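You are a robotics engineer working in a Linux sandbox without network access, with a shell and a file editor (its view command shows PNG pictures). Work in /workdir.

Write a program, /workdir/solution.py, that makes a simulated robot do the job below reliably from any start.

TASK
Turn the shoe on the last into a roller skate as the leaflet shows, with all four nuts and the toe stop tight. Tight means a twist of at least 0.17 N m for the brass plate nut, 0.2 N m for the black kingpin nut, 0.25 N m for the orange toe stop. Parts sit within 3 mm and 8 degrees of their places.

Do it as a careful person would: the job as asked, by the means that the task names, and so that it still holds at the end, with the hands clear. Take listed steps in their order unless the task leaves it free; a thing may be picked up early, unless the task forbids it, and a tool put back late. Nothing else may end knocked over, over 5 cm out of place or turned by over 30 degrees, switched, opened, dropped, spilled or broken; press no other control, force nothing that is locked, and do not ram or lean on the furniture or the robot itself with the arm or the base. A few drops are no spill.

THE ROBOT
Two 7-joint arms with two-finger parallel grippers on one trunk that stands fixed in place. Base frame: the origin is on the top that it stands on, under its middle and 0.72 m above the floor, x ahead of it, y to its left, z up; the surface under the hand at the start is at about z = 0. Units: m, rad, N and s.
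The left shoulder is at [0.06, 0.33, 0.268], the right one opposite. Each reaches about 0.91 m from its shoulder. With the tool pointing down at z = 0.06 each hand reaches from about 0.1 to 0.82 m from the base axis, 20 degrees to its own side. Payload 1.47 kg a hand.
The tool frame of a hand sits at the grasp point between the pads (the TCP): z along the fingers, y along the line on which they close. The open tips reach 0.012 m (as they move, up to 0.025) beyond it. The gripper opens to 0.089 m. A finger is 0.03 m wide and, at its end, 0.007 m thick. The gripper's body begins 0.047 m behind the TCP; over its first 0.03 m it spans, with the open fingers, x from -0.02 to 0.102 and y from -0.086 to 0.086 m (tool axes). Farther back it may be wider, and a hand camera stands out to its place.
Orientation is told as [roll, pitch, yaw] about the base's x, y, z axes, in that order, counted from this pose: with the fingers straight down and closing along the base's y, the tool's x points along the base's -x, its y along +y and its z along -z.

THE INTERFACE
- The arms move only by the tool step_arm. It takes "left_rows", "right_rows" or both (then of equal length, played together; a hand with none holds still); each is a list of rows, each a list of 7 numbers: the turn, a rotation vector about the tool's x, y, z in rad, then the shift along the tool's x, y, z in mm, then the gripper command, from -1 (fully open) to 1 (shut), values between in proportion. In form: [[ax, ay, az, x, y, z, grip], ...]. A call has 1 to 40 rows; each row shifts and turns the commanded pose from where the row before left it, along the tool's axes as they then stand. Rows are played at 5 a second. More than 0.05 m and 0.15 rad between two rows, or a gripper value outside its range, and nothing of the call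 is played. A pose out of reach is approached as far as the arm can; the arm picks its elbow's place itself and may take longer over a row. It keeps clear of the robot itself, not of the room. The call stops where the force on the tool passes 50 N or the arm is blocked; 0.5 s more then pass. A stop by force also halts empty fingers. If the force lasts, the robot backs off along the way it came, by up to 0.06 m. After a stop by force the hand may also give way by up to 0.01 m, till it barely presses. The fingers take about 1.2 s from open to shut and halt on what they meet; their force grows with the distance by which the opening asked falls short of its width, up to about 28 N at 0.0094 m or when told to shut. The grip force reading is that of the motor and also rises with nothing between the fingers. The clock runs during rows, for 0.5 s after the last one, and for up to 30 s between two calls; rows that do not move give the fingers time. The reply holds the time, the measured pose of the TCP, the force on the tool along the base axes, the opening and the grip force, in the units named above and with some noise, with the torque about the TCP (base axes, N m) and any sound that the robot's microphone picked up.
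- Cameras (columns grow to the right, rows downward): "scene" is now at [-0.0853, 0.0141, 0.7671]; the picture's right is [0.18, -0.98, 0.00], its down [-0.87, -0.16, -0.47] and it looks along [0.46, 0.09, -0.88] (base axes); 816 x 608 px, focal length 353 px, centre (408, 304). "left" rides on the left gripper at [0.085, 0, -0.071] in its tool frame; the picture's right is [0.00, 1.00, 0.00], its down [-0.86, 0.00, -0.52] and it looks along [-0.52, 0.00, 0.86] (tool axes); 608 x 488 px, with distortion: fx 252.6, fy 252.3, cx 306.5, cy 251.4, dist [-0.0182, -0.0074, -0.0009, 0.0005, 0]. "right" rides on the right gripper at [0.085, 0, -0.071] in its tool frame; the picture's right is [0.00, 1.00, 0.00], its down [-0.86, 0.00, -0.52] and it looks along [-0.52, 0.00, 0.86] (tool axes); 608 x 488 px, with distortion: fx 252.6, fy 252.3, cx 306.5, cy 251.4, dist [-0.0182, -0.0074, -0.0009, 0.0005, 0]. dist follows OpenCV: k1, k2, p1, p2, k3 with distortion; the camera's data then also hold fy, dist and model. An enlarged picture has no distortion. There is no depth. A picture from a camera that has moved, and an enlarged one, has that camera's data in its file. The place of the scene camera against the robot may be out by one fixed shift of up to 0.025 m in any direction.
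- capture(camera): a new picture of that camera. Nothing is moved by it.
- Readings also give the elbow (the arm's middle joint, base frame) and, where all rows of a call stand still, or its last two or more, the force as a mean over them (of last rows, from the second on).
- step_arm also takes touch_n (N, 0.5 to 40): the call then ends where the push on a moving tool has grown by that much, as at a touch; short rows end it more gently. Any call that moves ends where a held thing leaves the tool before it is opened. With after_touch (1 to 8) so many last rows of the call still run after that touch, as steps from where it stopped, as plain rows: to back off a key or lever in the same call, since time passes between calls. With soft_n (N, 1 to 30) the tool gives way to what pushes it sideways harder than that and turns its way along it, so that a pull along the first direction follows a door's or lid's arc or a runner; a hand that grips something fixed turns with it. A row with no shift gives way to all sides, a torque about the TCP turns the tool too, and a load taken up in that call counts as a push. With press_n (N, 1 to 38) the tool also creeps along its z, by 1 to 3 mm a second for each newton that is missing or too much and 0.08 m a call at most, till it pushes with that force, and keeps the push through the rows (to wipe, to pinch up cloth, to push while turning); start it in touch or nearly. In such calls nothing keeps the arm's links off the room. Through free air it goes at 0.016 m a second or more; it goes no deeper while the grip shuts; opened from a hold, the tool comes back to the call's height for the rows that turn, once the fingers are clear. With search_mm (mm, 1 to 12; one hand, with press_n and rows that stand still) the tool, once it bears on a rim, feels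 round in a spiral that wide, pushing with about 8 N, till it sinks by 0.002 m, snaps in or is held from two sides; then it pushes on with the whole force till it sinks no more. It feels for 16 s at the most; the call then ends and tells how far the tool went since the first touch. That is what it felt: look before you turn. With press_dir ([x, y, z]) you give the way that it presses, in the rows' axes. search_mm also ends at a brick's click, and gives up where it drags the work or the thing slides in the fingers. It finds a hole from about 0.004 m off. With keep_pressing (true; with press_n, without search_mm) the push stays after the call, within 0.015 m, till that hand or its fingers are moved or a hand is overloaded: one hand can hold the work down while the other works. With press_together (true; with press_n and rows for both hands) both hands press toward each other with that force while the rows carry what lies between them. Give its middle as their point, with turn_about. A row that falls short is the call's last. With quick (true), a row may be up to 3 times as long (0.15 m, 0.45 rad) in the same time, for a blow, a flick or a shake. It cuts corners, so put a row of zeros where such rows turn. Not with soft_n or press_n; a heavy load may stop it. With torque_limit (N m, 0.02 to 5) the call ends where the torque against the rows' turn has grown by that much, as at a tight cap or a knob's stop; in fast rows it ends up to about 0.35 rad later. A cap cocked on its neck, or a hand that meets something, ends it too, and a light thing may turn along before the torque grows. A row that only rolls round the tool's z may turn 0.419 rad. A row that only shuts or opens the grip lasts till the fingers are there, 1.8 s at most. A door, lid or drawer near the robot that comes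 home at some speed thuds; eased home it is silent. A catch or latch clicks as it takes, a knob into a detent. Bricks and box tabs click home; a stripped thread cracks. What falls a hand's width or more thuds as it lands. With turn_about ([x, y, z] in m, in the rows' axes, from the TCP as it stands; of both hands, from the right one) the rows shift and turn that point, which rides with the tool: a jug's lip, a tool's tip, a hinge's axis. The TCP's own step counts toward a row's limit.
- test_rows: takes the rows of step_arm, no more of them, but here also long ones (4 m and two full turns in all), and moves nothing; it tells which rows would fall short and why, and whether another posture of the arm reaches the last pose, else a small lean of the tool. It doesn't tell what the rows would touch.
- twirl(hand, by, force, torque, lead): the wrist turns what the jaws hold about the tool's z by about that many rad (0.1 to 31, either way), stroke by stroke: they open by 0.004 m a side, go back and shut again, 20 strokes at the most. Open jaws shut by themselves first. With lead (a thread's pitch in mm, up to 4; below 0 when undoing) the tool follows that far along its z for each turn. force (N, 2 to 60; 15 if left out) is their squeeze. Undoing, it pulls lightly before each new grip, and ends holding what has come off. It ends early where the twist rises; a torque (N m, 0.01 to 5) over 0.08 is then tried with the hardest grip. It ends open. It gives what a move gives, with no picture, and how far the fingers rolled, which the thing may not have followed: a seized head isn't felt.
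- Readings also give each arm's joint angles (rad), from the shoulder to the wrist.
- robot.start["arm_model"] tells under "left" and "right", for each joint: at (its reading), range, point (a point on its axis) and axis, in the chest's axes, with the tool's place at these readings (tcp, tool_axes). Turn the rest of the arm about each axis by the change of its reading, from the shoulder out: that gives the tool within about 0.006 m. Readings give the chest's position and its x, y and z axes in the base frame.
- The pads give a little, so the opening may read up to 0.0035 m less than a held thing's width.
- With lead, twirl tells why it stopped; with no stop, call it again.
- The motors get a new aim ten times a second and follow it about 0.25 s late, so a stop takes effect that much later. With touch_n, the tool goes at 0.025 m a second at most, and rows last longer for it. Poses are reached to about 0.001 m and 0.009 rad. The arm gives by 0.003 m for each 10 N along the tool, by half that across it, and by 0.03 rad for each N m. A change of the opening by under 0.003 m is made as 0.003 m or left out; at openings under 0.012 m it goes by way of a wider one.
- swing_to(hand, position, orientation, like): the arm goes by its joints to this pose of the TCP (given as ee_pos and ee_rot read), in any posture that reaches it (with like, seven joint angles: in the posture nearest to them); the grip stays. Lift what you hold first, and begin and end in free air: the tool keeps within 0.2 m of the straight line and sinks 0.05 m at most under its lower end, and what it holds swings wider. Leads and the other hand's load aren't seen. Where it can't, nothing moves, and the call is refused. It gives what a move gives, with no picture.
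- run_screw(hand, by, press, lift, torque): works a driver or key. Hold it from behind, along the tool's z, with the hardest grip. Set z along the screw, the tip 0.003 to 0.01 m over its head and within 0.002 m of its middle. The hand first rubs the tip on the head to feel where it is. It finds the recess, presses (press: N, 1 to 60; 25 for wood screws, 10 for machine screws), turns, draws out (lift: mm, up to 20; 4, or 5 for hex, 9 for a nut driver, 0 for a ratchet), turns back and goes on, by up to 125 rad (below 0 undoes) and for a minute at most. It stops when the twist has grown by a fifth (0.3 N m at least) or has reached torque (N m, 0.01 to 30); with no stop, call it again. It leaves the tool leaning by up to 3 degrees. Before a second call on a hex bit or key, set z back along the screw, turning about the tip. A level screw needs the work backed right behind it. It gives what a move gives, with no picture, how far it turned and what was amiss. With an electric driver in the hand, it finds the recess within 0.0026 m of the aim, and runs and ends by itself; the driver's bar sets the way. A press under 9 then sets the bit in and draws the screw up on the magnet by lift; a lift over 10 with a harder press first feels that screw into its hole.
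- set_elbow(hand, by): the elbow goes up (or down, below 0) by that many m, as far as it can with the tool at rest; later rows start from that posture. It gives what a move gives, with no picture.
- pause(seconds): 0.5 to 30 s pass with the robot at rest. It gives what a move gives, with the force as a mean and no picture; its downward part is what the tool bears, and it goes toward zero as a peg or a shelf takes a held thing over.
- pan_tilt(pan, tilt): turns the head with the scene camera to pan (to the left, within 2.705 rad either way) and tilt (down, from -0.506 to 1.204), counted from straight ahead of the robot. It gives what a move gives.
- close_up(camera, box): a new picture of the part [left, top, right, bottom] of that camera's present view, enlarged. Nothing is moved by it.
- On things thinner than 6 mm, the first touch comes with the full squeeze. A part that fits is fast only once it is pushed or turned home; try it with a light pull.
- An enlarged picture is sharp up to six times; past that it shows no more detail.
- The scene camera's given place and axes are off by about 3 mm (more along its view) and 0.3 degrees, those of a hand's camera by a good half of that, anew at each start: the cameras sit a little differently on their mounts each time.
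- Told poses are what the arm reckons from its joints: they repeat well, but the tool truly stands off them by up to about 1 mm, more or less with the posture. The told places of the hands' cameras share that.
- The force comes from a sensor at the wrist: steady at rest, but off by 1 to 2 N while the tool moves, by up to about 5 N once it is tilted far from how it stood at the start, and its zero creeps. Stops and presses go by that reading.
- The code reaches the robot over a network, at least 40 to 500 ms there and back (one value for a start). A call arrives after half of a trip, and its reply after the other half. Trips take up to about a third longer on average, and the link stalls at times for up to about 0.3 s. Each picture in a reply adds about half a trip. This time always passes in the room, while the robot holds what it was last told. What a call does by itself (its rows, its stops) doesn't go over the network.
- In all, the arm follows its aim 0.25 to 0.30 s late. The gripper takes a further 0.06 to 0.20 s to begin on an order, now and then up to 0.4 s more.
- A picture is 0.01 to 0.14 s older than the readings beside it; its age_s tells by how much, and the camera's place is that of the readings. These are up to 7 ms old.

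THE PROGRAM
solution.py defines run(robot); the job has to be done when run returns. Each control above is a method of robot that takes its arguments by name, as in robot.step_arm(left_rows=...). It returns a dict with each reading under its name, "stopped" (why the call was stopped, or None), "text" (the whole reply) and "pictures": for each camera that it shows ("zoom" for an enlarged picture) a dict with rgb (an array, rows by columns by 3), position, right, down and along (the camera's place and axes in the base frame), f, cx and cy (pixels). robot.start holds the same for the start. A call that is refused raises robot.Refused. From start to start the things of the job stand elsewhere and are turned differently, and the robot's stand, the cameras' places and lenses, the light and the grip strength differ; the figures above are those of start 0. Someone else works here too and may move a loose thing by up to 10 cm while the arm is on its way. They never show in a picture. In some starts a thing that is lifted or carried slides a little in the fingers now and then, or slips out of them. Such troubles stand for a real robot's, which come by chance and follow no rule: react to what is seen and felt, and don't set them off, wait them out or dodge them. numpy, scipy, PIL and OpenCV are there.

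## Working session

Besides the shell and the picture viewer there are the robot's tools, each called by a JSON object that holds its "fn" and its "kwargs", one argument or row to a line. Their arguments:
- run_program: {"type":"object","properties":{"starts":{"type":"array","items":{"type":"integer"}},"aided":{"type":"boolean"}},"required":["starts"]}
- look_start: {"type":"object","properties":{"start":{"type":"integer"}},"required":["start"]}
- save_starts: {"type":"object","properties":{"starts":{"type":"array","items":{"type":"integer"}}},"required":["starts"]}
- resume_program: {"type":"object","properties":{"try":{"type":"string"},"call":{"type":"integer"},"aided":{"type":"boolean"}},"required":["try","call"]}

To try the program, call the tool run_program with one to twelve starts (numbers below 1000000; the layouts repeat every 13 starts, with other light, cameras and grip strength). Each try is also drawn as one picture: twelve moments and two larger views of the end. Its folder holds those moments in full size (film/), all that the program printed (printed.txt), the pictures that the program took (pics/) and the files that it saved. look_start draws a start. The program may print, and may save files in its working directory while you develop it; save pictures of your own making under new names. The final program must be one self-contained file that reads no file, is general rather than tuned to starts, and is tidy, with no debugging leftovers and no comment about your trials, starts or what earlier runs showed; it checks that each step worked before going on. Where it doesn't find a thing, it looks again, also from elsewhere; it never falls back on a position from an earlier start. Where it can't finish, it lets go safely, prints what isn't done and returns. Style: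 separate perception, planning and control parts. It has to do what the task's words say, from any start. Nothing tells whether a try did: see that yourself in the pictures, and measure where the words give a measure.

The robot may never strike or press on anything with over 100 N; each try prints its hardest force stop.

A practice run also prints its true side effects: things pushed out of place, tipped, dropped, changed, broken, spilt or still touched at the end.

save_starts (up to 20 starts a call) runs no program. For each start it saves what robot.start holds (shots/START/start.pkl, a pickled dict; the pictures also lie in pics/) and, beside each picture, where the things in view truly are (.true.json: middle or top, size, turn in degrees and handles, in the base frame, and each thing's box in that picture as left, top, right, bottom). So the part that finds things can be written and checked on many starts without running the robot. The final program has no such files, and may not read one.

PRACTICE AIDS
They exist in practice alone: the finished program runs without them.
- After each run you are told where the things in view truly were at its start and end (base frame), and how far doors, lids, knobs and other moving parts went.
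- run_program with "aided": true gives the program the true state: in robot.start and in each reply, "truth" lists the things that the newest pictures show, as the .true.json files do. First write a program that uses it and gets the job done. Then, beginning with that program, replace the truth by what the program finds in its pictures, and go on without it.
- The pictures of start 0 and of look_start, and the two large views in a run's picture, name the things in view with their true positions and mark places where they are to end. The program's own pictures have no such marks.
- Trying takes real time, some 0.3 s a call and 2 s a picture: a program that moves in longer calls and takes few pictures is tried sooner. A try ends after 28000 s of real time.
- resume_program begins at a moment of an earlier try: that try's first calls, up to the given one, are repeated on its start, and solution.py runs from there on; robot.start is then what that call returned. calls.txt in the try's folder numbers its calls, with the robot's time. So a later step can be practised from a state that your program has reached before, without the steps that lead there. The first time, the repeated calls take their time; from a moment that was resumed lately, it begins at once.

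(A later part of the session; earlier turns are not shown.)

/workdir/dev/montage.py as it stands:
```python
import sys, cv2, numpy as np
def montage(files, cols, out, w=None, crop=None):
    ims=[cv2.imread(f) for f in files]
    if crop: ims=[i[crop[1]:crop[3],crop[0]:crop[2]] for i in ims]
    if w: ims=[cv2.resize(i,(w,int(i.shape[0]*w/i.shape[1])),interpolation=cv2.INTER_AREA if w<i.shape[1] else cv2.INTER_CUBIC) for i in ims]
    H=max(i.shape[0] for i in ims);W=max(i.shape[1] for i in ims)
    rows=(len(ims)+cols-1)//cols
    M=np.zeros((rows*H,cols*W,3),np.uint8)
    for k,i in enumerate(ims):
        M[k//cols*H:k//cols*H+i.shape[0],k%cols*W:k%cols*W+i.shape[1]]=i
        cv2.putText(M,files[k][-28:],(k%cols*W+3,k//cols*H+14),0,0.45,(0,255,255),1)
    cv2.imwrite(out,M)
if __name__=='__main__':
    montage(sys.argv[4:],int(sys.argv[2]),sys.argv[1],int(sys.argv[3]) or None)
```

View /workdir/dev/m1.png

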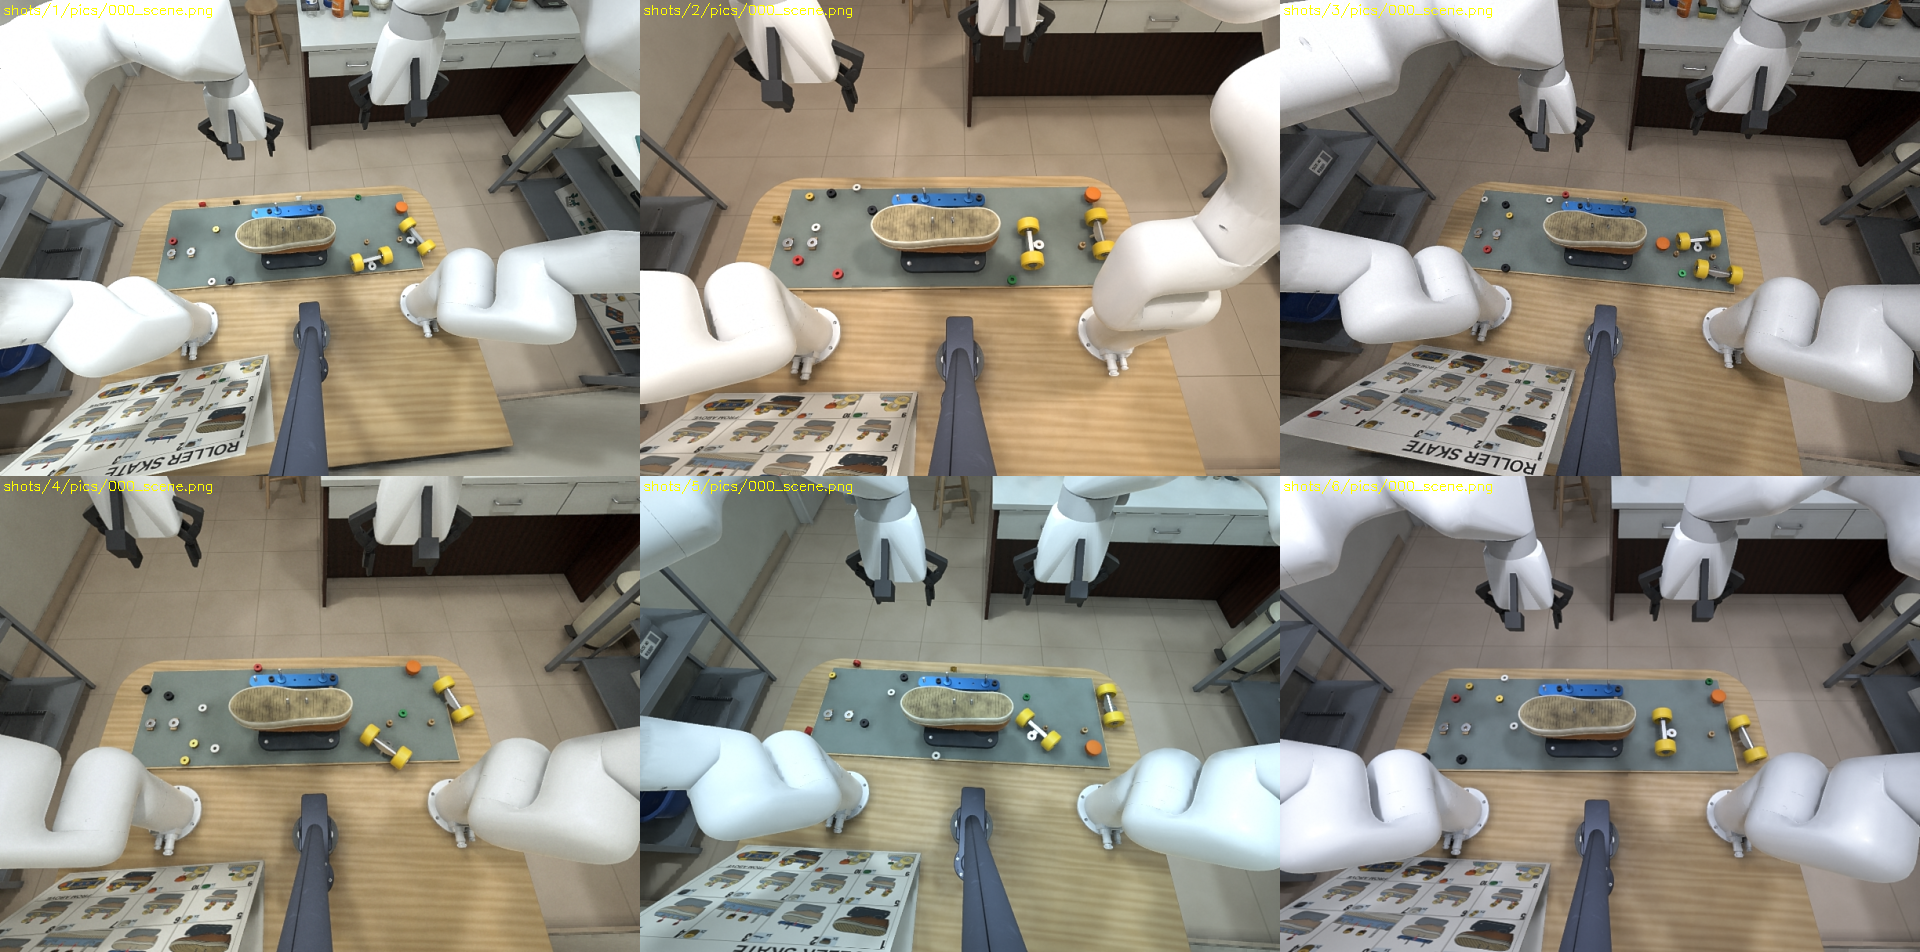

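View /workdir/dev/m2.png

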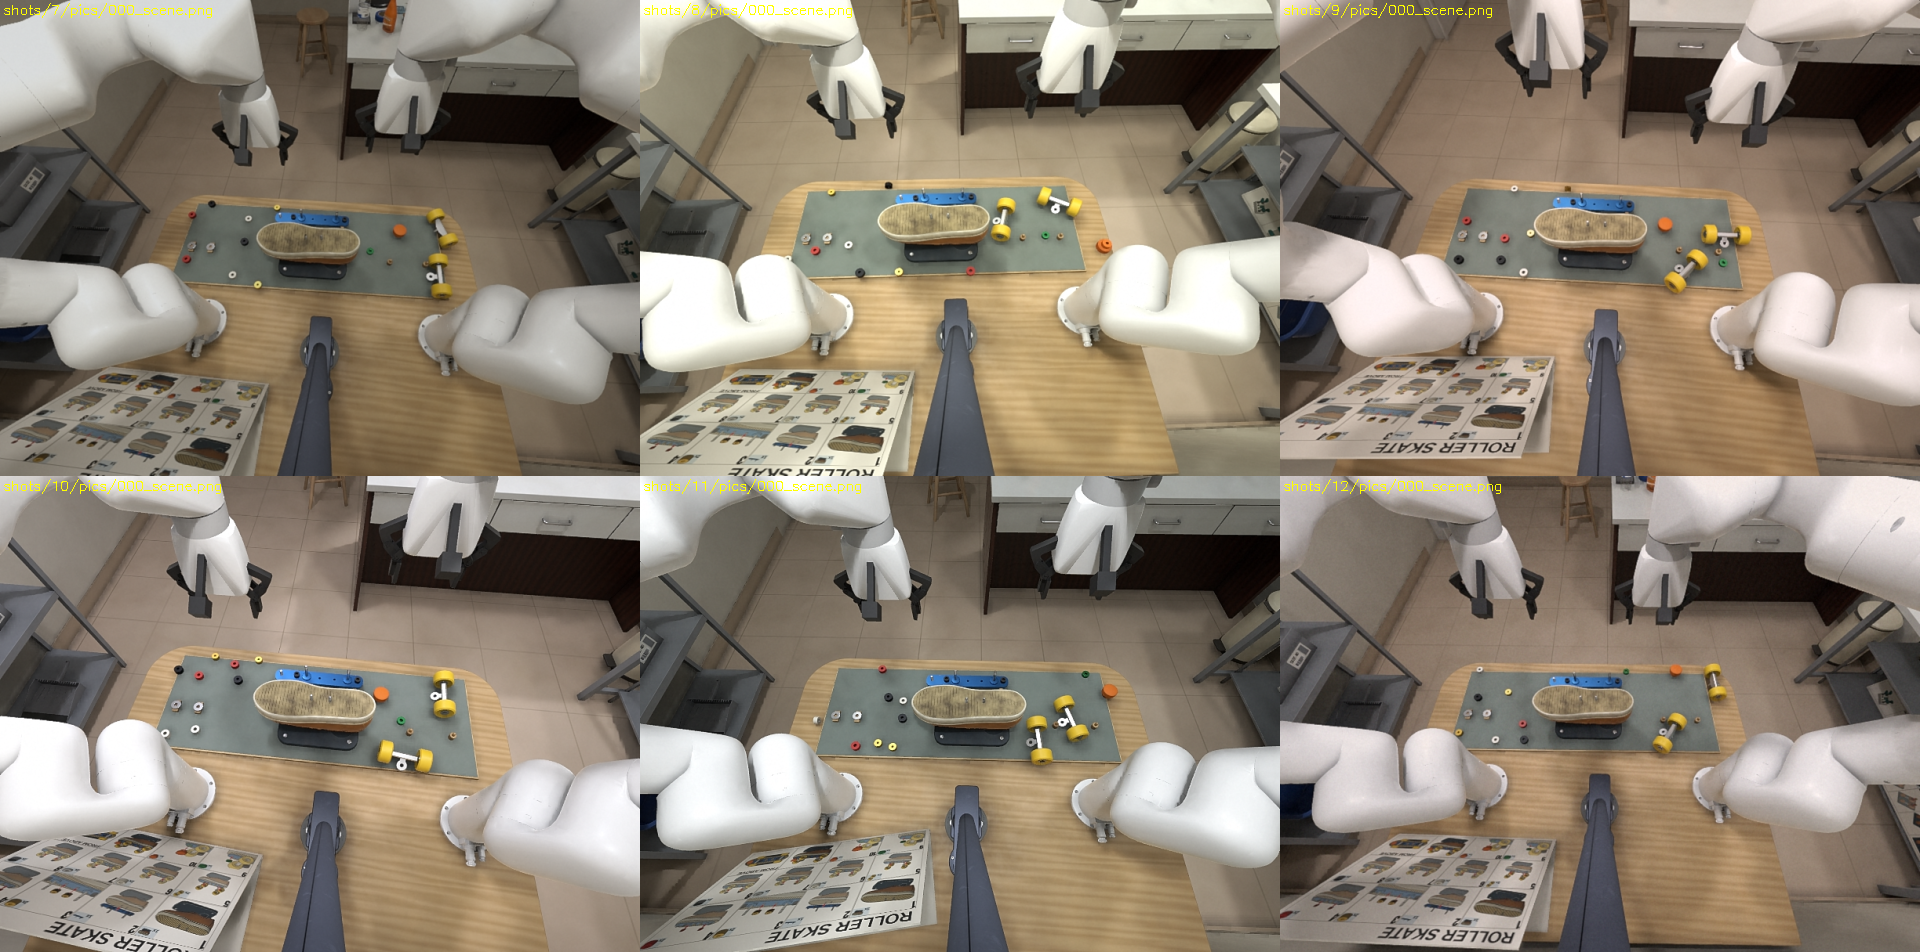

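```bash
cd /workdir; cat > solution.py <<'E'
import numpy as np, cv2
def run(robot):
    r=robot.pan_tilt(pan=2.2,tilt=1.1)
    print(r['text'])
    r=robot.pan_tilt(pan=2.6,tilt=1.1)
    r=robot.close_up(camera='scene',box=[200,100,616,410])
    print(r['text'])
    print({k:v for k,v in r['pictures']['zoom'].items() if k!='rgb'}, r['pictures']['zoom']['rgb'].shape)
E
```

```text
(no output)
```

{"fn": "run_program", "kwargs": {
  "starts": [0]
}}

```text
start 0: the program ran to its end; ended at 4 s after 3 calls; force stops 0; side effects: none; picture: runs/002_start0/film.png
truly, at the start (base frame, m): blue skate plate middle [0.412, 0.053, 0.049], turned 90.0 degrees; red truck cushion middle [0.22, 0.477, 0.012], turned -29.0 degrees; skate truck middle [0.369, -0.18, 0.035], turned 179.0 degrees; white truck cushion middle [0.347, 0.223, 0.017], turned -102.0 degrees; cushion retainer middle [0.287, 0.369, 0.021], turned 90.0 degrees; red truck cushion middle [0.346, 0.457, 0.017], turned 14.0 degrees; skate truck middle [0.438, -0.351, 0.033], turned -87.0 degrees; white truck cushion middle [0.36, 0.132, 0.017], turned -119.0 degrees; cushion retainer middle [0.287, 0.431, 0.021], turned 90.0 degrees; green toe spacer middle [0.454, -0.178, 0.016], turned 37.0 degrees; brass plate nut middle [0.221, 0.366, 0.017], turned -152.0 degrees; black kingpin nut middle [0.285, 0.313, 0.017], turned -151.0 degrees; brass plate nut middle [0.175, 0.22, 0.017], turned -104.0 degrees; black kingpin nut middle [0.28, 0.228, 0.017], turned -38.0 degrees; orange toe stop middle [0.24, -0.265, 0.027], turned 165.0 degrees; skate shoe middle [0.267, 0.05, 0.09], turned 90.0 degrees
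truly, at the end (base frame, m): blue skate plate middle [0.412, 0.053, 0.049], turned 90.0 degrees; red truck cushion middle [0.22, 0.477, 0.012], turned -29.0 degrees; skate truck middle [0.369, -0.18, 0.035], turned 179.0 degrees; white truck cushion middle [0.347, 0.223, 0.017], turned -102.0 degrees; cushion retainer middle [0.287, 0.369, 0.021], turned 90.0 degrees; red truck cushion middle [0.346, 0.457, 0.017], turned 14.0 degrees; skate truck middle [0.438, -0.351, 0.033], turned -87.0 degrees; white truck cushion middle [0.36, 0.132, 0.017], turned -119.0 degrees; cushion retainer middle [0.287, 0.431, 0.021], turned 90.0 degrees; green toe spacer middle [0.454, -0.178, 0.016], turned 37.0 degrees; brass plate nut middle [0.221, 0.366, 0.017], turned -152.0 degrees; black kingpin nut middle [0.285, 0.313, 0.017], turned -151.0 degrees; brass plate nut middle [0.175, 0.22, 0.017], turned -104.0 degrees; black kingpin nut middle [0.28, 0.228, 0.017], turned -38.0 degrees; orange toe stop middle [0.24, -0.265, 0.027], turned 165.0 degrees; skate shoe middle [0.267, 0.05, 0.09], turned 90.0 degrees
t: 2.5
left_ee_pos: [0.3699, 0.128, 0.4162]
left_ee_rot: [-0.002, 0.0, 0.0]
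left_ft_force: [0.0, 0.0, -0.1]
left_wrist_torque: [-0.01, 0.0, -0.01]
left_grip_width: 0.0888
left_grasp_force: 0.0
left_joint angles: [0.939, -0.339, -0.278, 1.824, -0.091, 1.642, -2.471]
left_elbow: [0.0419, 0.3779, 0.5611]
right_ee_pos: [0.3676, -0.1343, 0.3679]
right_ee_rot: [-0.001, 0.0, 0.003]
right_ft_force: [0.0, -0.1, -0.1]
right_wrist_torque: [0.02, 0.0, 0.0]
right_grip_width: 0.0888
right_grasp_force: 0.0
right_joint angles: [0.988, -0.398, -0.326, 2.007, -0.126, 1.517, -2.452]
right_elbow: [0.037, -0.3959, 0.557]
chest position: [0.0, 0.0001, 0.2677]
chest axes: [[1.0, 0.0, 0.0], [0.0, 1.0, 0.0], [0.0, 0.0, 1.0]]
head pan, tilt: [2.199, 1.1]
1.96 times; it has an f, cx and cy of its own
{'position': array([-0.2239,  0.0384,  0.7659]), 'right': array([0.5146, 0.8574, 0.    ]), 'down': array([ 0.7638, -0.4584, -0.4544]), 'along': array([-0.3896,  0.2338, -0.8908]), 'f': 692.2, 'cx': 408.0, 'cy': 400.1, 'age_s': 0.049} (608, 816, 3)
```

```bash
cd /workdir; ls -R runs/002_start0; cat runs/002_start0/calls.txt
```

```text
runs/002_start0:
calls.txt
film
film.png
pics
printed.txt
solution.py

runs/002_start0/film:
00_0s.png
01_0s.png
02_0s.png
03_0s.png
04_0s.png
05_0s.png
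06_4s.png
07_4s.png
08_4s.png
09_4s.png
10_4s.png
11_4s.png

runs/002_start0/pics:
000_left.json
000_left.png
000_right.json
000_right.png
000_scene.json
000_scene.png
003_zoom.json
003_zoom.png
1 2.5 s pan_tilt
2 3.9 s pan_tilt
3 4.1 s close_up
```

View /workdir/runs/002_start0/pics/003_zoom.png

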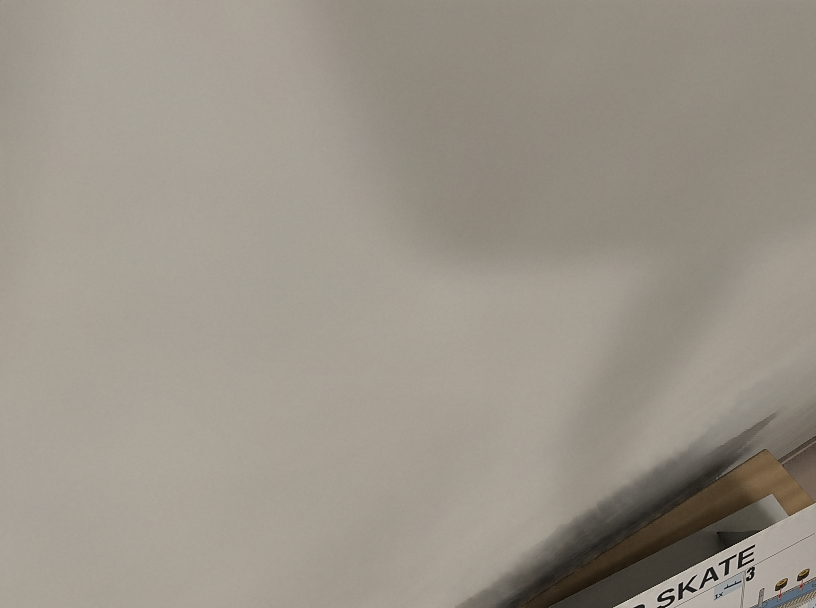

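View /workdir/runs/002_start0/film.png

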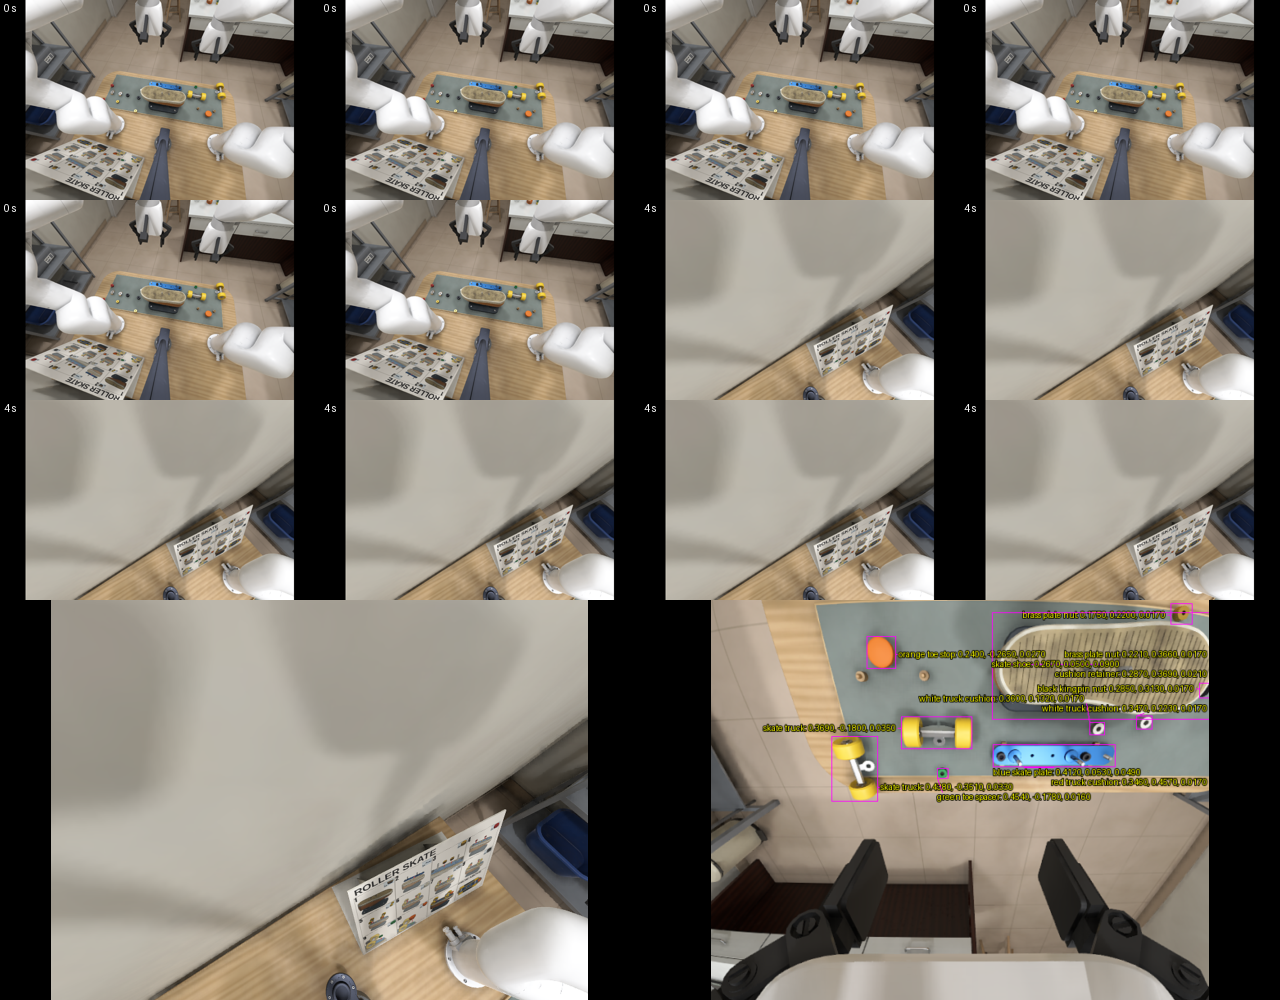

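```bash
cd /workdir; cat > solution.py <<'E'
import numpy as np, cv2
def proj(p,X):
    d=np.array(X)-p['position']
    return p['f']*d@p['right']/(d@p['along'])+p['cx'], p['f']*d@p['down']/(d@p['along'])+p['cy']
def run(robot):
    r=robot.pan_tilt(pan=0.3,tilt=1.2)
    r=robot.capture(camera='scene')
    for y in (330,420,506):
        for x in (0,125,250):
            robot.close_up(camera='scene',box=[x,y,x+136,y+102])
E
```

```text
(no output)
```

{"fn": "run_program", "kwargs": {
  "starts": [0]
}}

```text
start 0: the program ran to its end; ended at 4 s after 11 calls; force stops 0; side effects: none; picture: runs/003_start0/film.png
truly, at the start (base frame, m): blue skate plate middle [0.412, 0.053, 0.049], turned 90.0 degrees; red truck cushion middle [0.22, 0.477, 0.012], turned -29.0 degrees; skate truck middle [0.369, -0.18, 0.035], turned 179.0 degrees; white truck cushion middle [0.347, 0.223, 0.017], turned -102.0 degrees; cushion retainer middle [0.287, 0.369, 0.021], turned 90.0 degrees; red truck cushion middle [0.346, 0.457, 0.017], turned 14.0 degrees; skate truck middle [0.438, -0.351, 0.033], turned -87.0 degrees; white truck cushion middle [0.36, 0.132, 0.017], turned -119.0 degrees; cushion retainer middle [0.287, 0.431, 0.021], turned 90.0 degrees; green toe spacer middle [0.454, -0.178, 0.016], turned 37.0 degrees; brass plate nut middle [0.221, 0.366, 0.017], turned -152.0 degrees; black kingpin nut middle [0.285, 0.313, 0.017], turned -151.0 degrees; brass plate nut middle [0.175, 0.22, 0.017], turned -104.0 degrees; black kingpin nut middle [0.28, 0.228, 0.017], turned -38.0 degrees; orange toe stop middle [0.24, -0.265, 0.027], turned 165.0 degrees; skate shoe middle [0.267, 0.05, 0.09], turned 90.0 degrees
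truly, at the end (base frame, m): blue skate plate middle [0.412, 0.053, 0.049], turned 90.0 degrees; red truck cushion middle [0.22, 0.477, 0.012], turned -29.0 degrees; skate truck middle [0.369, -0.18, 0.035], turned 179.0 degrees; white truck cushion middle [0.347, 0.223, 0.017], turned -102.0 degrees; cushion retainer middle [0.287, 0.369, 0.021], turned 90.0 degrees; red truck cushion middle [0.346, 0.457, 0.017], turned 14.0 degrees; skate truck middle [0.438, -0.351, 0.033], turned -87.0 degrees; white truck cushion middle [0.36, 0.132, 0.017], turned -119.0 degrees; cushion retainer middle [0.287, 0.431, 0.021], turned 90.0 degrees; green toe spacer middle [0.454, -0.178, 0.016], turned 37.0 degrees; brass plate nut middle [0.221, 0.366, 0.017], turned -152.0 degrees; black kingpin nut middle [0.285, 0.313, 0.017], turned -151.0 degrees; brass plate nut middle [0.175, 0.22, 0.017], turned -104.0 degrees; black kingpin nut middle [0.28, 0.228, 0.017], turned -38.0 degrees; orange toe stop middle [0.24, -0.265, 0.027], turned 165.0 degrees; skate shoe middle [0.267, 0.05, 0.09], turned 90.0 degrees
```

```bash
cd /workdir; ls runs/003_start0/pics; cat runs/003_start0/pics/003_zoom.json
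```

```text
000_left.json
000_left.png
000_right.json
000_right.png
000_scene.json
000_scene.png
002_scene.json
002_scene.png
003_zoom.json
003_zoom.png
004_zoom.json
004_zoom.png
005_zoom.json
005_zoom.png
006_zoom.json
006_zoom.png
007_zoom.json
007_zoom.png
008_zoom.json
008_zoom.png
009_zoom.json
009_zoom.png
010_zoom.json
010_zoom.png
011_zoom.json
011_zoom.png
{"position": [-0.0979, 0.0193, 0.7589], "right": [0.2961, -0.9552, 0.0], "down": [-0.89, -0.2759, -0.3631], "along": [0.3469, 0.1075, -0.9317], "f": 2103.9, "cx": 2432.0, "cy": -155.0, "age_s": 0.05}
```

View /workdir/runs/003_start0/pics/002_scene.png

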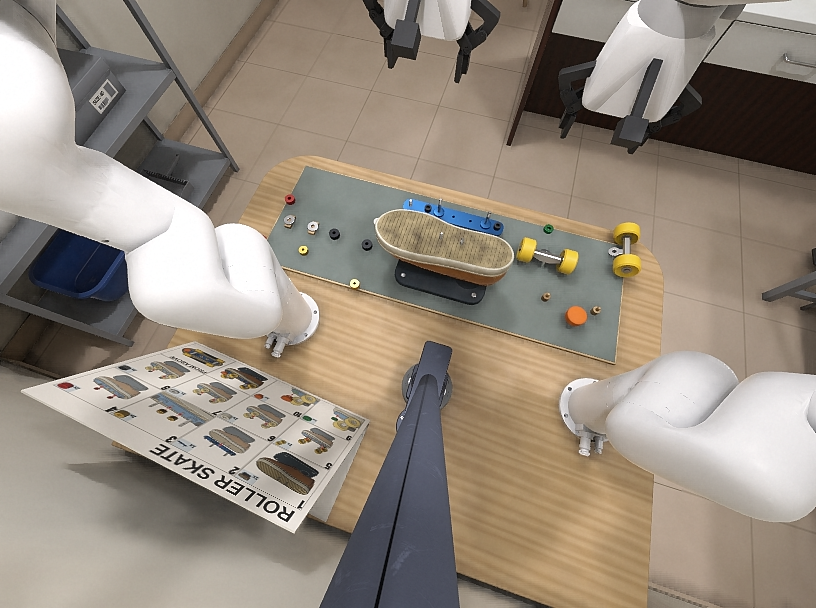

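```bash
cd /workdir; cat > dev/leaf.py <<'E'
import cv2,json,numpy as np,glob
d='runs/003_start0/pics/'
s=json.load(open(d+'002_scene.json'))
W,H=2400,1800
src=np.float32([[294,533],[20,391],[194,342],[369,420]])
Hm=cv2.getPerspectiveTransform(np.float32([[0,0],[W,0],[W,H],[0,H]]),src)
out=np.zeros((H,W,3),np.uint8)
for f in sorted(glob.glob(d+'*zoom.png')):
    z=json.load(open(f[:-3]+'json')); k=z['f']/s['f']
    A=np.array([[k,0,z['cx']-k*s['cx']],[0,k,z['cy']-k*s['cy']],[0,0,1]])
    im=cv2.imread(f)
    w=cv2.warpPerspective(im,A@Hm,(W,H),flags=cv2.WARP_INVERSE_MAP|cv2.INTER_CUBIC)
    m=cv2.warpPerspective(np.ones(im.shape[:2],np.uint8)*255,A@Hm,(W,H),flags=cv2.WARP_INVERSE_MAP)
    m=cv2.erode(m,np.ones((9,9)))>250
    out[m]=w[m]
cv2.imwrite('dev/leaflet.png',out)
cv2.imwrite('dev/leaflet_s.png',cv2.resize(out,(1600,1200),interpolation=cv2.INTER_AREA))
E
python3 dev/leaf.py
```

```text
(no output)
```

View /workdir/dev/leaflet_s.png

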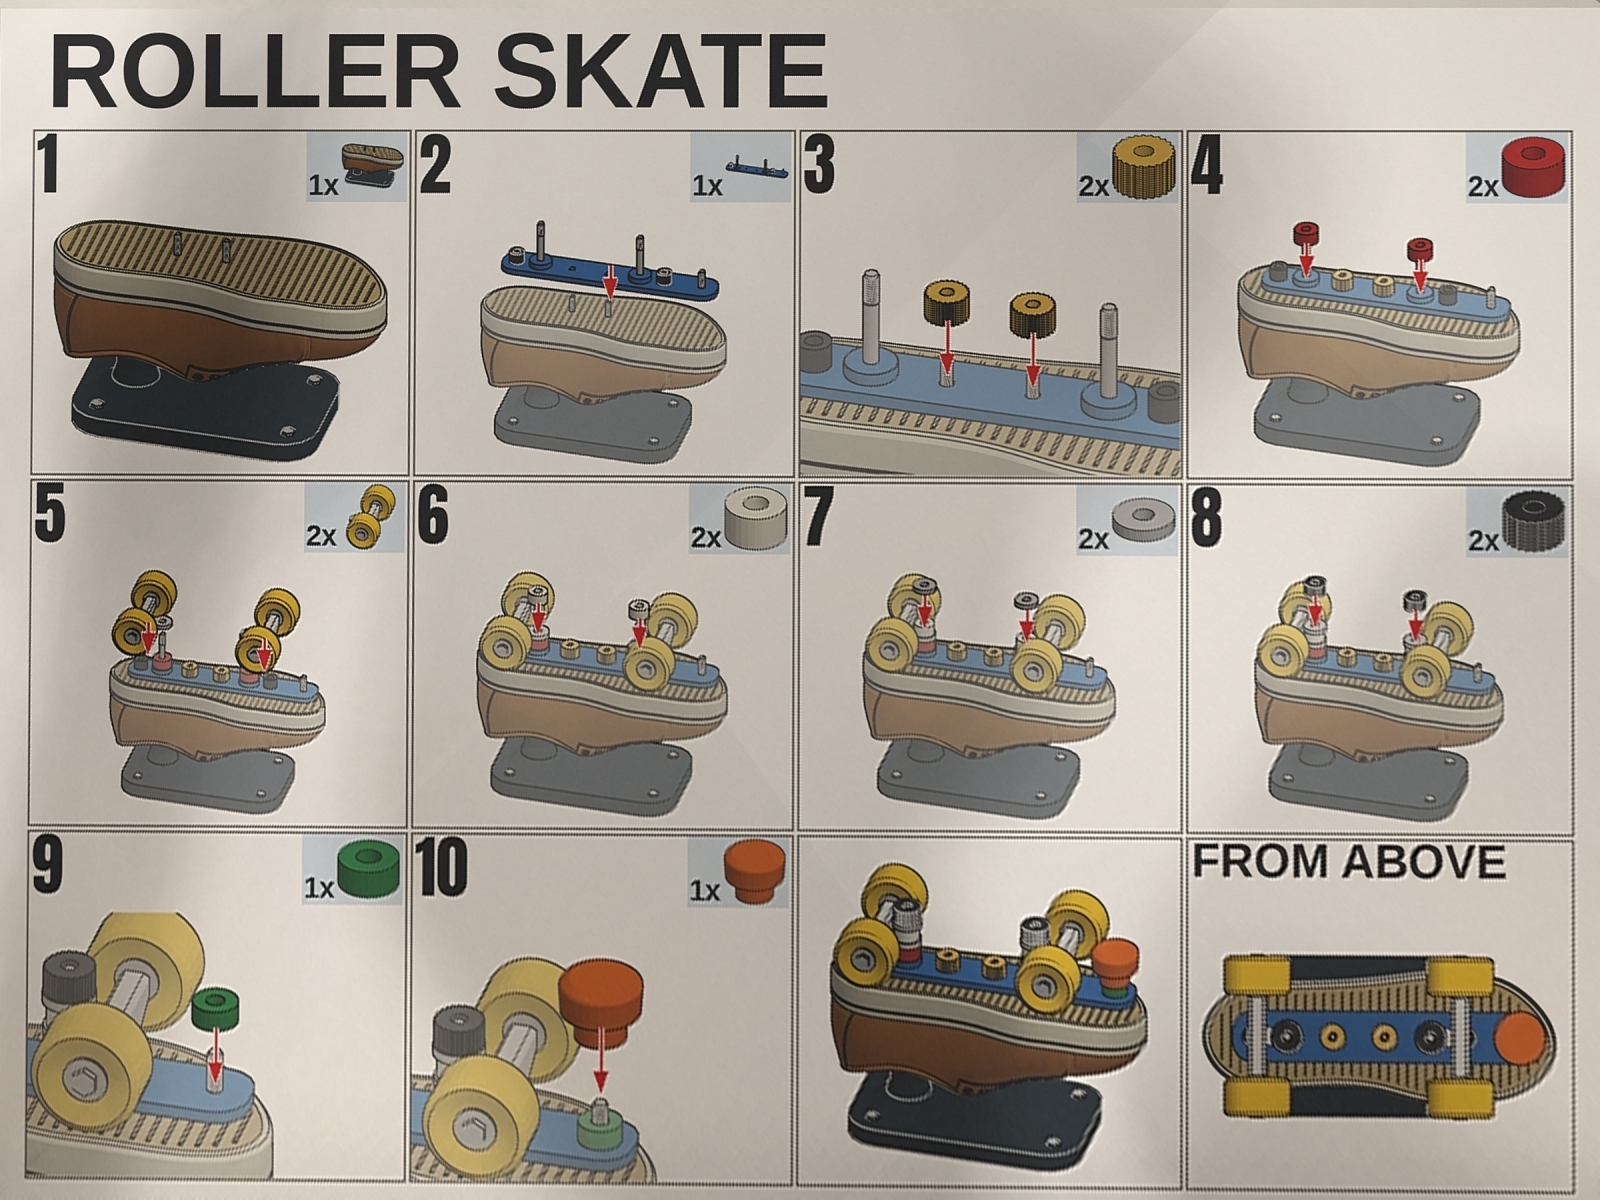

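```bash
cd /workdir; cat > dev/base.py <<'E'
import time
import numpy as np, cv2
from scipy.spatial.transform import Rotation as Rot
R0=np.diag([-1.,1,-1])
def rpy2R(rpy): return Rot.from_euler('xyz',rpy).as_matrix()@R0
def R2rpy(R): return Rot.from_matrix(R@R0).as_euler('xyz')
def down(yaw,pitch=0,roll=0):
    return Rot.from_euler('z',yaw).as_matrix()@Rot.from_euler('xy',[roll,pitch]).as_matrix()@R0
def g_of(w): return float(np.clip(1-2*w/0.089,-1,1))
class Arm:
    def __init__(s,robot,side):
        s.robot=robot; s.side=side; s.g=-1; s.r=robot.start
    @property
    def p(s): return np.array(s.r[s.side+'_ee_pos'])
    @property
    def R(s): return rpy2R(s.r[s.side+'_ee_rot'])
    def get(s,k): return s.r[s.side+'_'+k]
    def show(s,tag=''):
        print(tag,'t',s.r['t'],'p',s.get('ee_pos'),'r',s.get('ee_rot'),'F',s.get('ft_force'),'T',s.get('wrist_torque'),'w',s.get('grip_width'),s.get('grasp_force'),'j',s.get('joint angles'),s.r['stopped'])
    def rows(s,p,R,step=0.03,ang=0.13,g=None):
        p0,Rc=s.p,s.R
        if g is not None: s.g=g
        rv=Rot.from_matrix(Rc.T@R).as_rotvec(); d=np.array(p)-p0
        n=max(1,int(np.ceil(max(np.linalg.norm(d)/step,np.linalg.norm(rv)/ang))))
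        out=[]
        for i in range(n):
            out.append([*map(float,rv/n),*map(float,Rc.T@d/n*1000),s.g])
            Rc=Rc@Rot.from_rotvec(rv/n).as_matrix()
        return out
    def play(s,rows,**k):
        for i in range(0,len(rows),40):
            s.r=s.robot.step_arm(**{s.side+'_rows':rows[i:i+40]},**k)
        return s.r
    def go(s,p,R=None,step=0.03,g=None,**k):
        return s.play(s.rows(p,s.R if R is None else R,step,g=g),**k)
    def grip(s,w):
        s.g=g_of(w); return s.play([[0,0,0,0,0,0,s.g]])
    def zoom(s,X,half):
        Rm=s.R; pos=s.p+Rm@np.array([0.085,0,-0.071])
        d=Rm.T@(np.array(X)-pos)
        z=d@[-0.519,0,0.855]; u=306.5+252.6*d[1]/z; v=251.4+252.3*(d@[-0.855,0,-0.519])/z
        h=max(252.6*half/z,50)
        u=np.clip(u,h,608-h); v=np.clip(v,h*.8,488-h*.8)
        return s.robot.close_up(camera=s.side,box=[int(u-h),int(v-h*.8),int(u+h),int(v+h*.8)])
    def look(s,X,dist,yaw,elev):
        """camera at dist from X, looking along yaw with elevation elev below horizontal"""
        R=down(yaw,pitch=-(np.radians(58.7)-elev))
        al=R@np.array([-0.519,0,0.855])
        cam=np.array(X)-al*dist
        return cam-R@np.array([0.085,0,-0.071]),R
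E
cat > dev/e1.py <<'E'
def run(robot):
    L=Arm(robot,'left'); Rr=Arm(robot,'right')
    t=time.time()
    Rr.go([0.3,-0.25,0.3],down(0)); Rr.show('r'); print(Rr.r.keys(), Rr.r.get('pictures',{}).keys(), time.time()-t)
    print(Rr.r['text'])
    L.go([0.3,0.3,0.3],down(0.5)); L.show('l')
    L.go([0.287,0.4,0.1],down(0)); L.show('l')
    robot.capture(camera='left')
    L.zoom([0.287,0.4,0.02],0.06)
    L.go([0.25,0.42,0.1],down(0)); L.show('l')
    L.zoom([0.22,0.477,0.02],0.03)
    L.go([0.28,0.3,0.1],down(0)); L.show('l')
    L.zoom([0.285,0.313,0.02],0.03)
    L.go([0.28,0.3,0.28],down(0)); L.show('l')
    L.go([0.267,0.05,0.24],down(0)); L.show('l')
    robot.capture(camera='left')
    L.zoom([0.267,0.05,0.16],0.06)
    L.go([0.42,0.25,0.28],down(-1.57)); L.show('l')
    L.go([0.42,0.12,0.13],down(-1.57)); L.show('l')
    robot.capture(camera='left')
    L.zoom([0.412,0.12,0.04],0.08)
    L.go([0.42,0.3,0.28],down(-1.57)); L.show('l')
    Rr.go([0.37,-0.2,0.15],down(0)); Rr.show('r')
    robot.capture(camera='right')
    Rr.zoom([0.369,-0.18,0.035],0.08)
    Rr.go([0.37,-0.18,0.15],down(1.57)); Rr.show('r')
    Rr.zoom([0.369,-0.18,0.035],0.08)
    Rr.go([0.44,-0.35,0.15],down(0)); Rr.show('r')
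    Rr.zoom([0.438,-0.351,0.035],0.08)
    Rr.go([0.27,-0.265,0.12],down(0)); Rr.show('r')
    Rr.zoom([0.25,-0.265,0.025],0.09)
    print(time.time()-t)
E
cat dev/base.py dev/e1.py > solution.py
```

```text
(no output)
```

{"fn": "run_program", "kwargs": {
  "starts": [0]
}}

```text
start 0: the program ran to its end; ended at 35 s after 27 calls; force stops 0; side effects: none; picture: runs/004_start0/film.png
truly, at the start (base frame, m): blue skate plate middle [0.412, 0.053, 0.049], turned 90.0 degrees; red truck cushion middle [0.22, 0.477, 0.012], turned -29.0 degrees; skate truck middle [0.369, -0.18, 0.035], turned 179.0 degrees; white truck cushion middle [0.347, 0.223, 0.017], turned -102.0 degrees; cushion retainer middle [0.287, 0.369, 0.021], turned 90.0 degrees; red truck cushion middle [0.346, 0.457, 0.017], turned 14.0 degrees; skate truck middle [0.438, -0.351, 0.033], turned -87.0 degrees; white truck cushion middle [0.36, 0.132, 0.017], turned -119.0 degrees; cushion retainer middle [0.287, 0.431, 0.021], turned 90.0 degrees; green toe spacer middle [0.454, -0.178, 0.016], turned 37.0 degrees; brass plate nut middle [0.221, 0.366, 0.017], turned -152.0 degrees; black kingpin nut middle [0.285, 0.313, 0.017], turned -151.0 degrees; brass plate nut middle [0.175, 0.22, 0.017], turned -104.0 degrees; black kingpin nut middle [0.28, 0.228, 0.017], turned -38.0 degrees; orange toe stop middle [0.24, -0.265, 0.027], turned 165.0 degrees; skate shoe middle [0.267, 0.05, 0.09], turned 90.0 degrees
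truly, at the end (base frame, m): blue skate plate middle [0.412, 0.053, 0.049], turned 90.0 degrees; skate truck middle [0.369, -0.18, 0.035], turned 179.0 degrees; white truck cushion middle [0.347, 0.223, 0.017], turned -102.0 degrees; cushion retainer middle [0.287, 0.369, 0.021], turned 90.0 degrees; red truck cushion middle [0.346, 0.457, 0.017], turned 14.0 degrees; skate truck middle [0.438, -0.351, 0.033], turned -87.0 degrees; white truck cushion middle [0.36, 0.132, 0.017], turned -119.0 degrees; cushion retainer middle [0.287, 0.431, 0.021], turned 90.0 degrees; green toe spacer middle [0.454, -0.178, 0.016], turned 37.0 degrees; brass plate nut middle [0.221, 0.366, 0.017], turned -152.0 degrees; black kingpin nut middle [0.285, 0.313, 0.017], turned -151.0 degrees; brass plate nut middle [0.175, 0.22, 0.017], turned -104.0 degrees; black kingpin nut middle [0.28, 0.228, 0.017], turned -38.0 degrees; orange toe stop middle [0.24, -0.265, 0.027], turned 165.0 degrees; skate shoe middle [0.267, 0.05, 0.09], turned 90.0 degrees; skate board middle [0.317, 0.05, 0.018], turned 90.0 degrees
w: [-0.0521, -0.4861, 0.4961]
right joints allow a turn about the tool's z of: [6.283, -1.92]
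chest position: [0.0, 0.0001, 0.2677]
chest axes: [[1.0, 0.0, 0.0], [0.0, 1.0, 0.0], [0.0, 0.0, 1.0]]
head pan, tilt: [0.187, 1.082]
l t 4.2 p [0.3, 0.3002, 0.3] r [-0.003, 0.004, 0.498] F [-0.2, -0.1, -0.1] T [0.01, -0.03, 0.0] w 0.0888 0.0 j [0.641, -0.904, -0.335, 2.496, -0.257, 1.522, -2.204] None
l t 6.5 p [0.2863, 0.4007, 0.0997] r [0.0, 0.0, 0.005] F [-0.5, 0.2, -0.1] T [-0.02, -0.06, 0.0] w 0.0888 0.0 j [0.49, -0.944, -0.925, 2.948, -0.831, 1.068, -2.822] None
l t 8.1 p [0.2511, 0.4202, 0.1008] r [0.002, -0.007, -0.003] F [-0.1, -0.1, 0.0] T [0.0, -0.01, 0.0] w 0.0888 0.0 j [0.319, -1.152, -0.925, 3.018, -0.888, 1.222, -2.929] None
l t 10.3 p [0.28, 0.2999, 0.0998] r [0.007, 0.007, -0.002] F [-0.2, 0.1, -0.1] T [-0.02, -0.02, 0.0] w 0.0888 0.0 j [0.74, -0.894, -0.733, 3.005, -0.672, 1.009, -2.51] None
l t 12.6 p [0.2794, 0.301, 0.2792] r [-0.002, -0.002, -0.002] F [-0.2, -0.1, -0.1] T [0.01, -0.02, 0.0] w 0.0888 0.1 j [0.836, -1.065, -0.438, 2.585, -0.379, 1.574, -2.532] None
l t 15.2 p [0.2675, 0.0491, 0.2401] r [0.0, 0.002, -0.002] F [-0.1, 0.2, 0.0] T [-0.04, -0.01, 0.0] w 0.0888 0.1 j [1.126, -0.424, -0.171, 2.41, -0.075, 1.152, -2.142] None
l t 19.8 p [0.4098, 0.2396, 0.279] r [0.007, 0.0, -1.468] F [0.0, 0.2, 0.0] T [-0.05, 0.0, 0.0] w 0.0888 0.1 j [2.683, -1.943, -0.443, 2.093, -1.332, 2.716, -3.063] None
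l t 21.5 p [0.4102, 0.2329, 0.271] r [0.0, -0.002, -1.475] F [-0.1, 0.2, 0.0] T [-0.03, -0.02, -0.01] w 0.0888 0.0 j [2.7, -1.969, -0.449, 2.103, -1.353, 2.717, -3.065] None
l t 23.0 p [0.4102, 0.233, 0.2711] r [0.0, -0.002, -1.475] F [-0.2, 0.0, 0.0] T [0.0, -0.03, -0.01] w 0.0888 0.1 j [2.7, -1.969, -0.449, 2.103, -1.353, 2.717, -3.065] None
r t 24.9 p [0.3704, -0.2008, 0.1501] r [-0.007, 0.003, -0.003] F [0.2, -0.4, -0.6] T [0.07, 0.04, 0.01] w 0.0888 0.1 j [0.946, -0.396, -0.543, 2.615, -0.264, 0.894, -2.531] None
r t 28.8 p [0.3688, -0.1801, 0.151] r [0.0, -0.004, 1.444] F [0.5, -0.3, 0.1] T [0.04, 0.08, 0.0] w 0.0888 0.0 j [2.302, -2.021, -0.99, 2.45, -1.433, 2.276, -3.06] None
r t 32.1 p [0.4401, -0.3509, 0.1503] r [-0.002, 0.0, -0.002] F [-0.2, -0.3, -0.6] T [0.06, -0.02, 0.0] w 0.0888 0.1 j [1.684, -1.646, -1.168, 2.349, -1.335, 1.911, -2.225] None
r t 34.5 p [0.2702, -0.2647, 0.1203] r [-0.003, -0.001, 0.001] F [0.5, -0.3, 0.1] T [0.05, 0.09, 0.0] w 0.0888 0.1 j [1.494, -1.695, -1.089, 2.897, -1.133, 1.808, -1.874] None
59.98392653465271
```

```bash
cd /workdir; head -c 1500 runs/004_start0/printed.txt; ls runs/004_start0/pics; python3 dev/montage.py dev/m1.png 3 0 runs/004_start0/pics/0{05,06,08,10,13,14}_*.png;  python3 dev/montage.py dev/m2.png 3 0 runs/004_start0/pics/0{17,21,22,24,26,27,28}_*.png
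```

```text
r t 1.9 p [0.2996, -0.25, 0.3] r [0.0, 0.0, 0.003] F [-0.2, -0.6, -0.2] T [0.08, -0.02, 0.0] w 0.0888 0.0 j [0.852, -0.866, -0.351, 2.477, -0.265, 1.501, -2.506] None
dict_keys(['stopped', 'text', 't', 'left_ee_pos', 'left_ee_rot', 'left_ft_force', 'left_wrist_torque', 'left_grip_width', 'left_grasp_force', 'left_joint angles', 'left_elbow', 'right_ee_pos', 'right_ee_rot', 'right_ft_force', 'right_wrist_torque', 'right_grip_width', 'right_grasp_force', 'right_joint angles', 'right_elbow', "right joints allow a turn about the tool's z of", 'chest position', 'chest axes', 'head pan, tilt', 'pictures']) dict_keys([]) 2.089409589767456
t: 1.9
left_ee_pos: [0.3699, 0.128, 0.4162]
left_ee_rot: [-0.002, 0.0, 0.0]
left_ft_force: [0.0, -0.2, 0.1]
left_wrist_torque: [0.02, 0.0, 0.0]
left_grip_width: 0.0888
left_grasp_force: 0.0
left_joint angles: [0.939, -0.339, -0.278, 1.824, -0.091, 1.642, -2.473]
left_elbow: [0.0419, 0.3779, 0.5611]
right_ee_pos: [0.2996, -0.25, 0.3]
right_ee_rot: [0.0, 0.0, 0.003]
right_ft_force: [-0.2, -0.6, -0.2]
right_wrist_torque: [0.08, -0.02, 0.0]
right_grip_width: 0.0888
right_grasp_force: 0.0
right_joint angles: [0.852, -0.866, -0.351, 2.477, -0.265, 1.501, -2.506]
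right_elbow: [-0.0521, -0.4861, 0.4961]
right joints allow a turn about the tool's z of: [6.283, -1.92]
chest position: [0.0, 0.0001, 0.2677]
chest axes: [[1.0, 0.0, 0.0], [0.0, 1.0, 0.0], [0.0, 0.0, 1.0]]
head pan, tilt: [0.187, 1.082]
l t 4.2 p [0.3, 0.3002, 0.3] r [-0.003, 0.004, 0.498] F [-0.000_left.json
000_left.png
000_right.json
000_right.png
000_scene.json
000_scene.png
005_left.json
005_left.png
006_zoom.json
006_zoom.png
008_zoom.json
008_zoom.png
010_zoom.json
010_zoom.png
014_left.json
014_left.png
015_zoom.json
015_zoom.png
019_left.json
019_left.png
020_zoom.json
020_zoom.png
024_right.json
024_right.png
025_zoom.json
025_zoom.png
027_zoom.json
027_zoom.png
030_zoom.json
030_zoom.png
032_zoom.json
032_zoom.png
[ WARN:0@0.044] global loadsave.cpp:275 findDecoder imread_('runs/004_start0/pics/013_*.png'): can't open/read file: check file path/integrity
Traceback (most recent call last):
  File "/workdir/dev/montage.py", line 14, in <module>
    montage(sys.argv[4:],int(sys.argv[2]),sys.argv[1],int(sys.argv[3]) or None)
    ~~~~~~~^^^^^^^^^^^^^^^^^^^^^^^^^^^^^^^^^^^^^^^^^^^^^^^^^^^^^^^^^^^^^^^^^^^^
  File "/workdir/dev/montage.py", line 6, in montage
    H=max(i.shape[0] for i in ims);W=max(i.shape[1] for i in ims)
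  File "/workdir/dev/montage.py", line 6, in <genexpr>
    H=max(i.shape[0] for i in ims);W=max(i.shape[1] for i in ims)
          ^^^^^^^
AttributeError: 'NoneType' object has no attribute 'shape'
[ WARN:0@0.006] global loadsave.cpp:275 findDecoder imread_('runs/004_start0/pics/017_*.png'): can't open/read file: check file path/integrity
[ WARN:0@0.006] global loadsave.cpp:275 findDecoder imread_('runs/004_start0/pics/021_*.png'): can't open/read file: check file path/integrity
[ WARN:0@0.006] global loadsave.cpp:275 findDecoder imread_('runs/004_start0/pics/022_*.png'): can't open/read file: check file path/integrity
[ WARN:0@0.015] global loadsave.cpp:275 findDecoder imread_('runs/004_start0/pics/026_*.png'): can't open/read file: check file path/integrity
[ WARN:0@0.024] global loadsave.cpp:275 findDecoder imread_('runs/004_start0/pics/028_*.png'): can't open/read file: check file path/integrity
Traceback (most recent call last):
  File "/workdir/dev/montage.py", line 14, in <module>
    montage(sys.argv[4:],int(sys.argv[2]),sys.argv[1],int(sys.argv[3]) or None)
    ~~~~~~~^^^^^^^^^^^^^^^^^^^^^^^^^^^^^^^^^^^^^^^^^^^^^^^^^^^^^^^^^^^^^^^^^^^^
  File "/workdir/dev/montage.py", line 6, in montage
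    H=max(i.shape[0] for i in ims);W=max(i.shape[1] for i in ims)
  File "/workdir/dev/montage.py", line 6, in <genexpr>
    H=max(i.shape[0] for i in ims);W=max(i.shape[1] for i in ims)
          ^^^^^^^
AttributeError: 'NoneType' object has no attribute 'shape'
```

```bash
cd /workdir; python3 dev/montage.py dev/m1.png 3 0 runs/004_start0/pics/0{05,06,08,10,14,15}_*.png;  python3 dev/montage.py dev/m2.png 3 0 runs/004_start0/pics/0{20,24,25,27,30,32}_*.png; cat runs/004_start0/pics/006_zoom.json
```

```text
{"position": [0.2028, 0.4003, 0.1697], "right": [-0.0065, 1.0, 0.0013], "down": [0.8529, 0.0049, 0.5221], "along": [0.5221, 0.0045, -0.8529], "f": 873.3, "cx": 309.3, "cy": 268.6, "age_s": 0.027}
```

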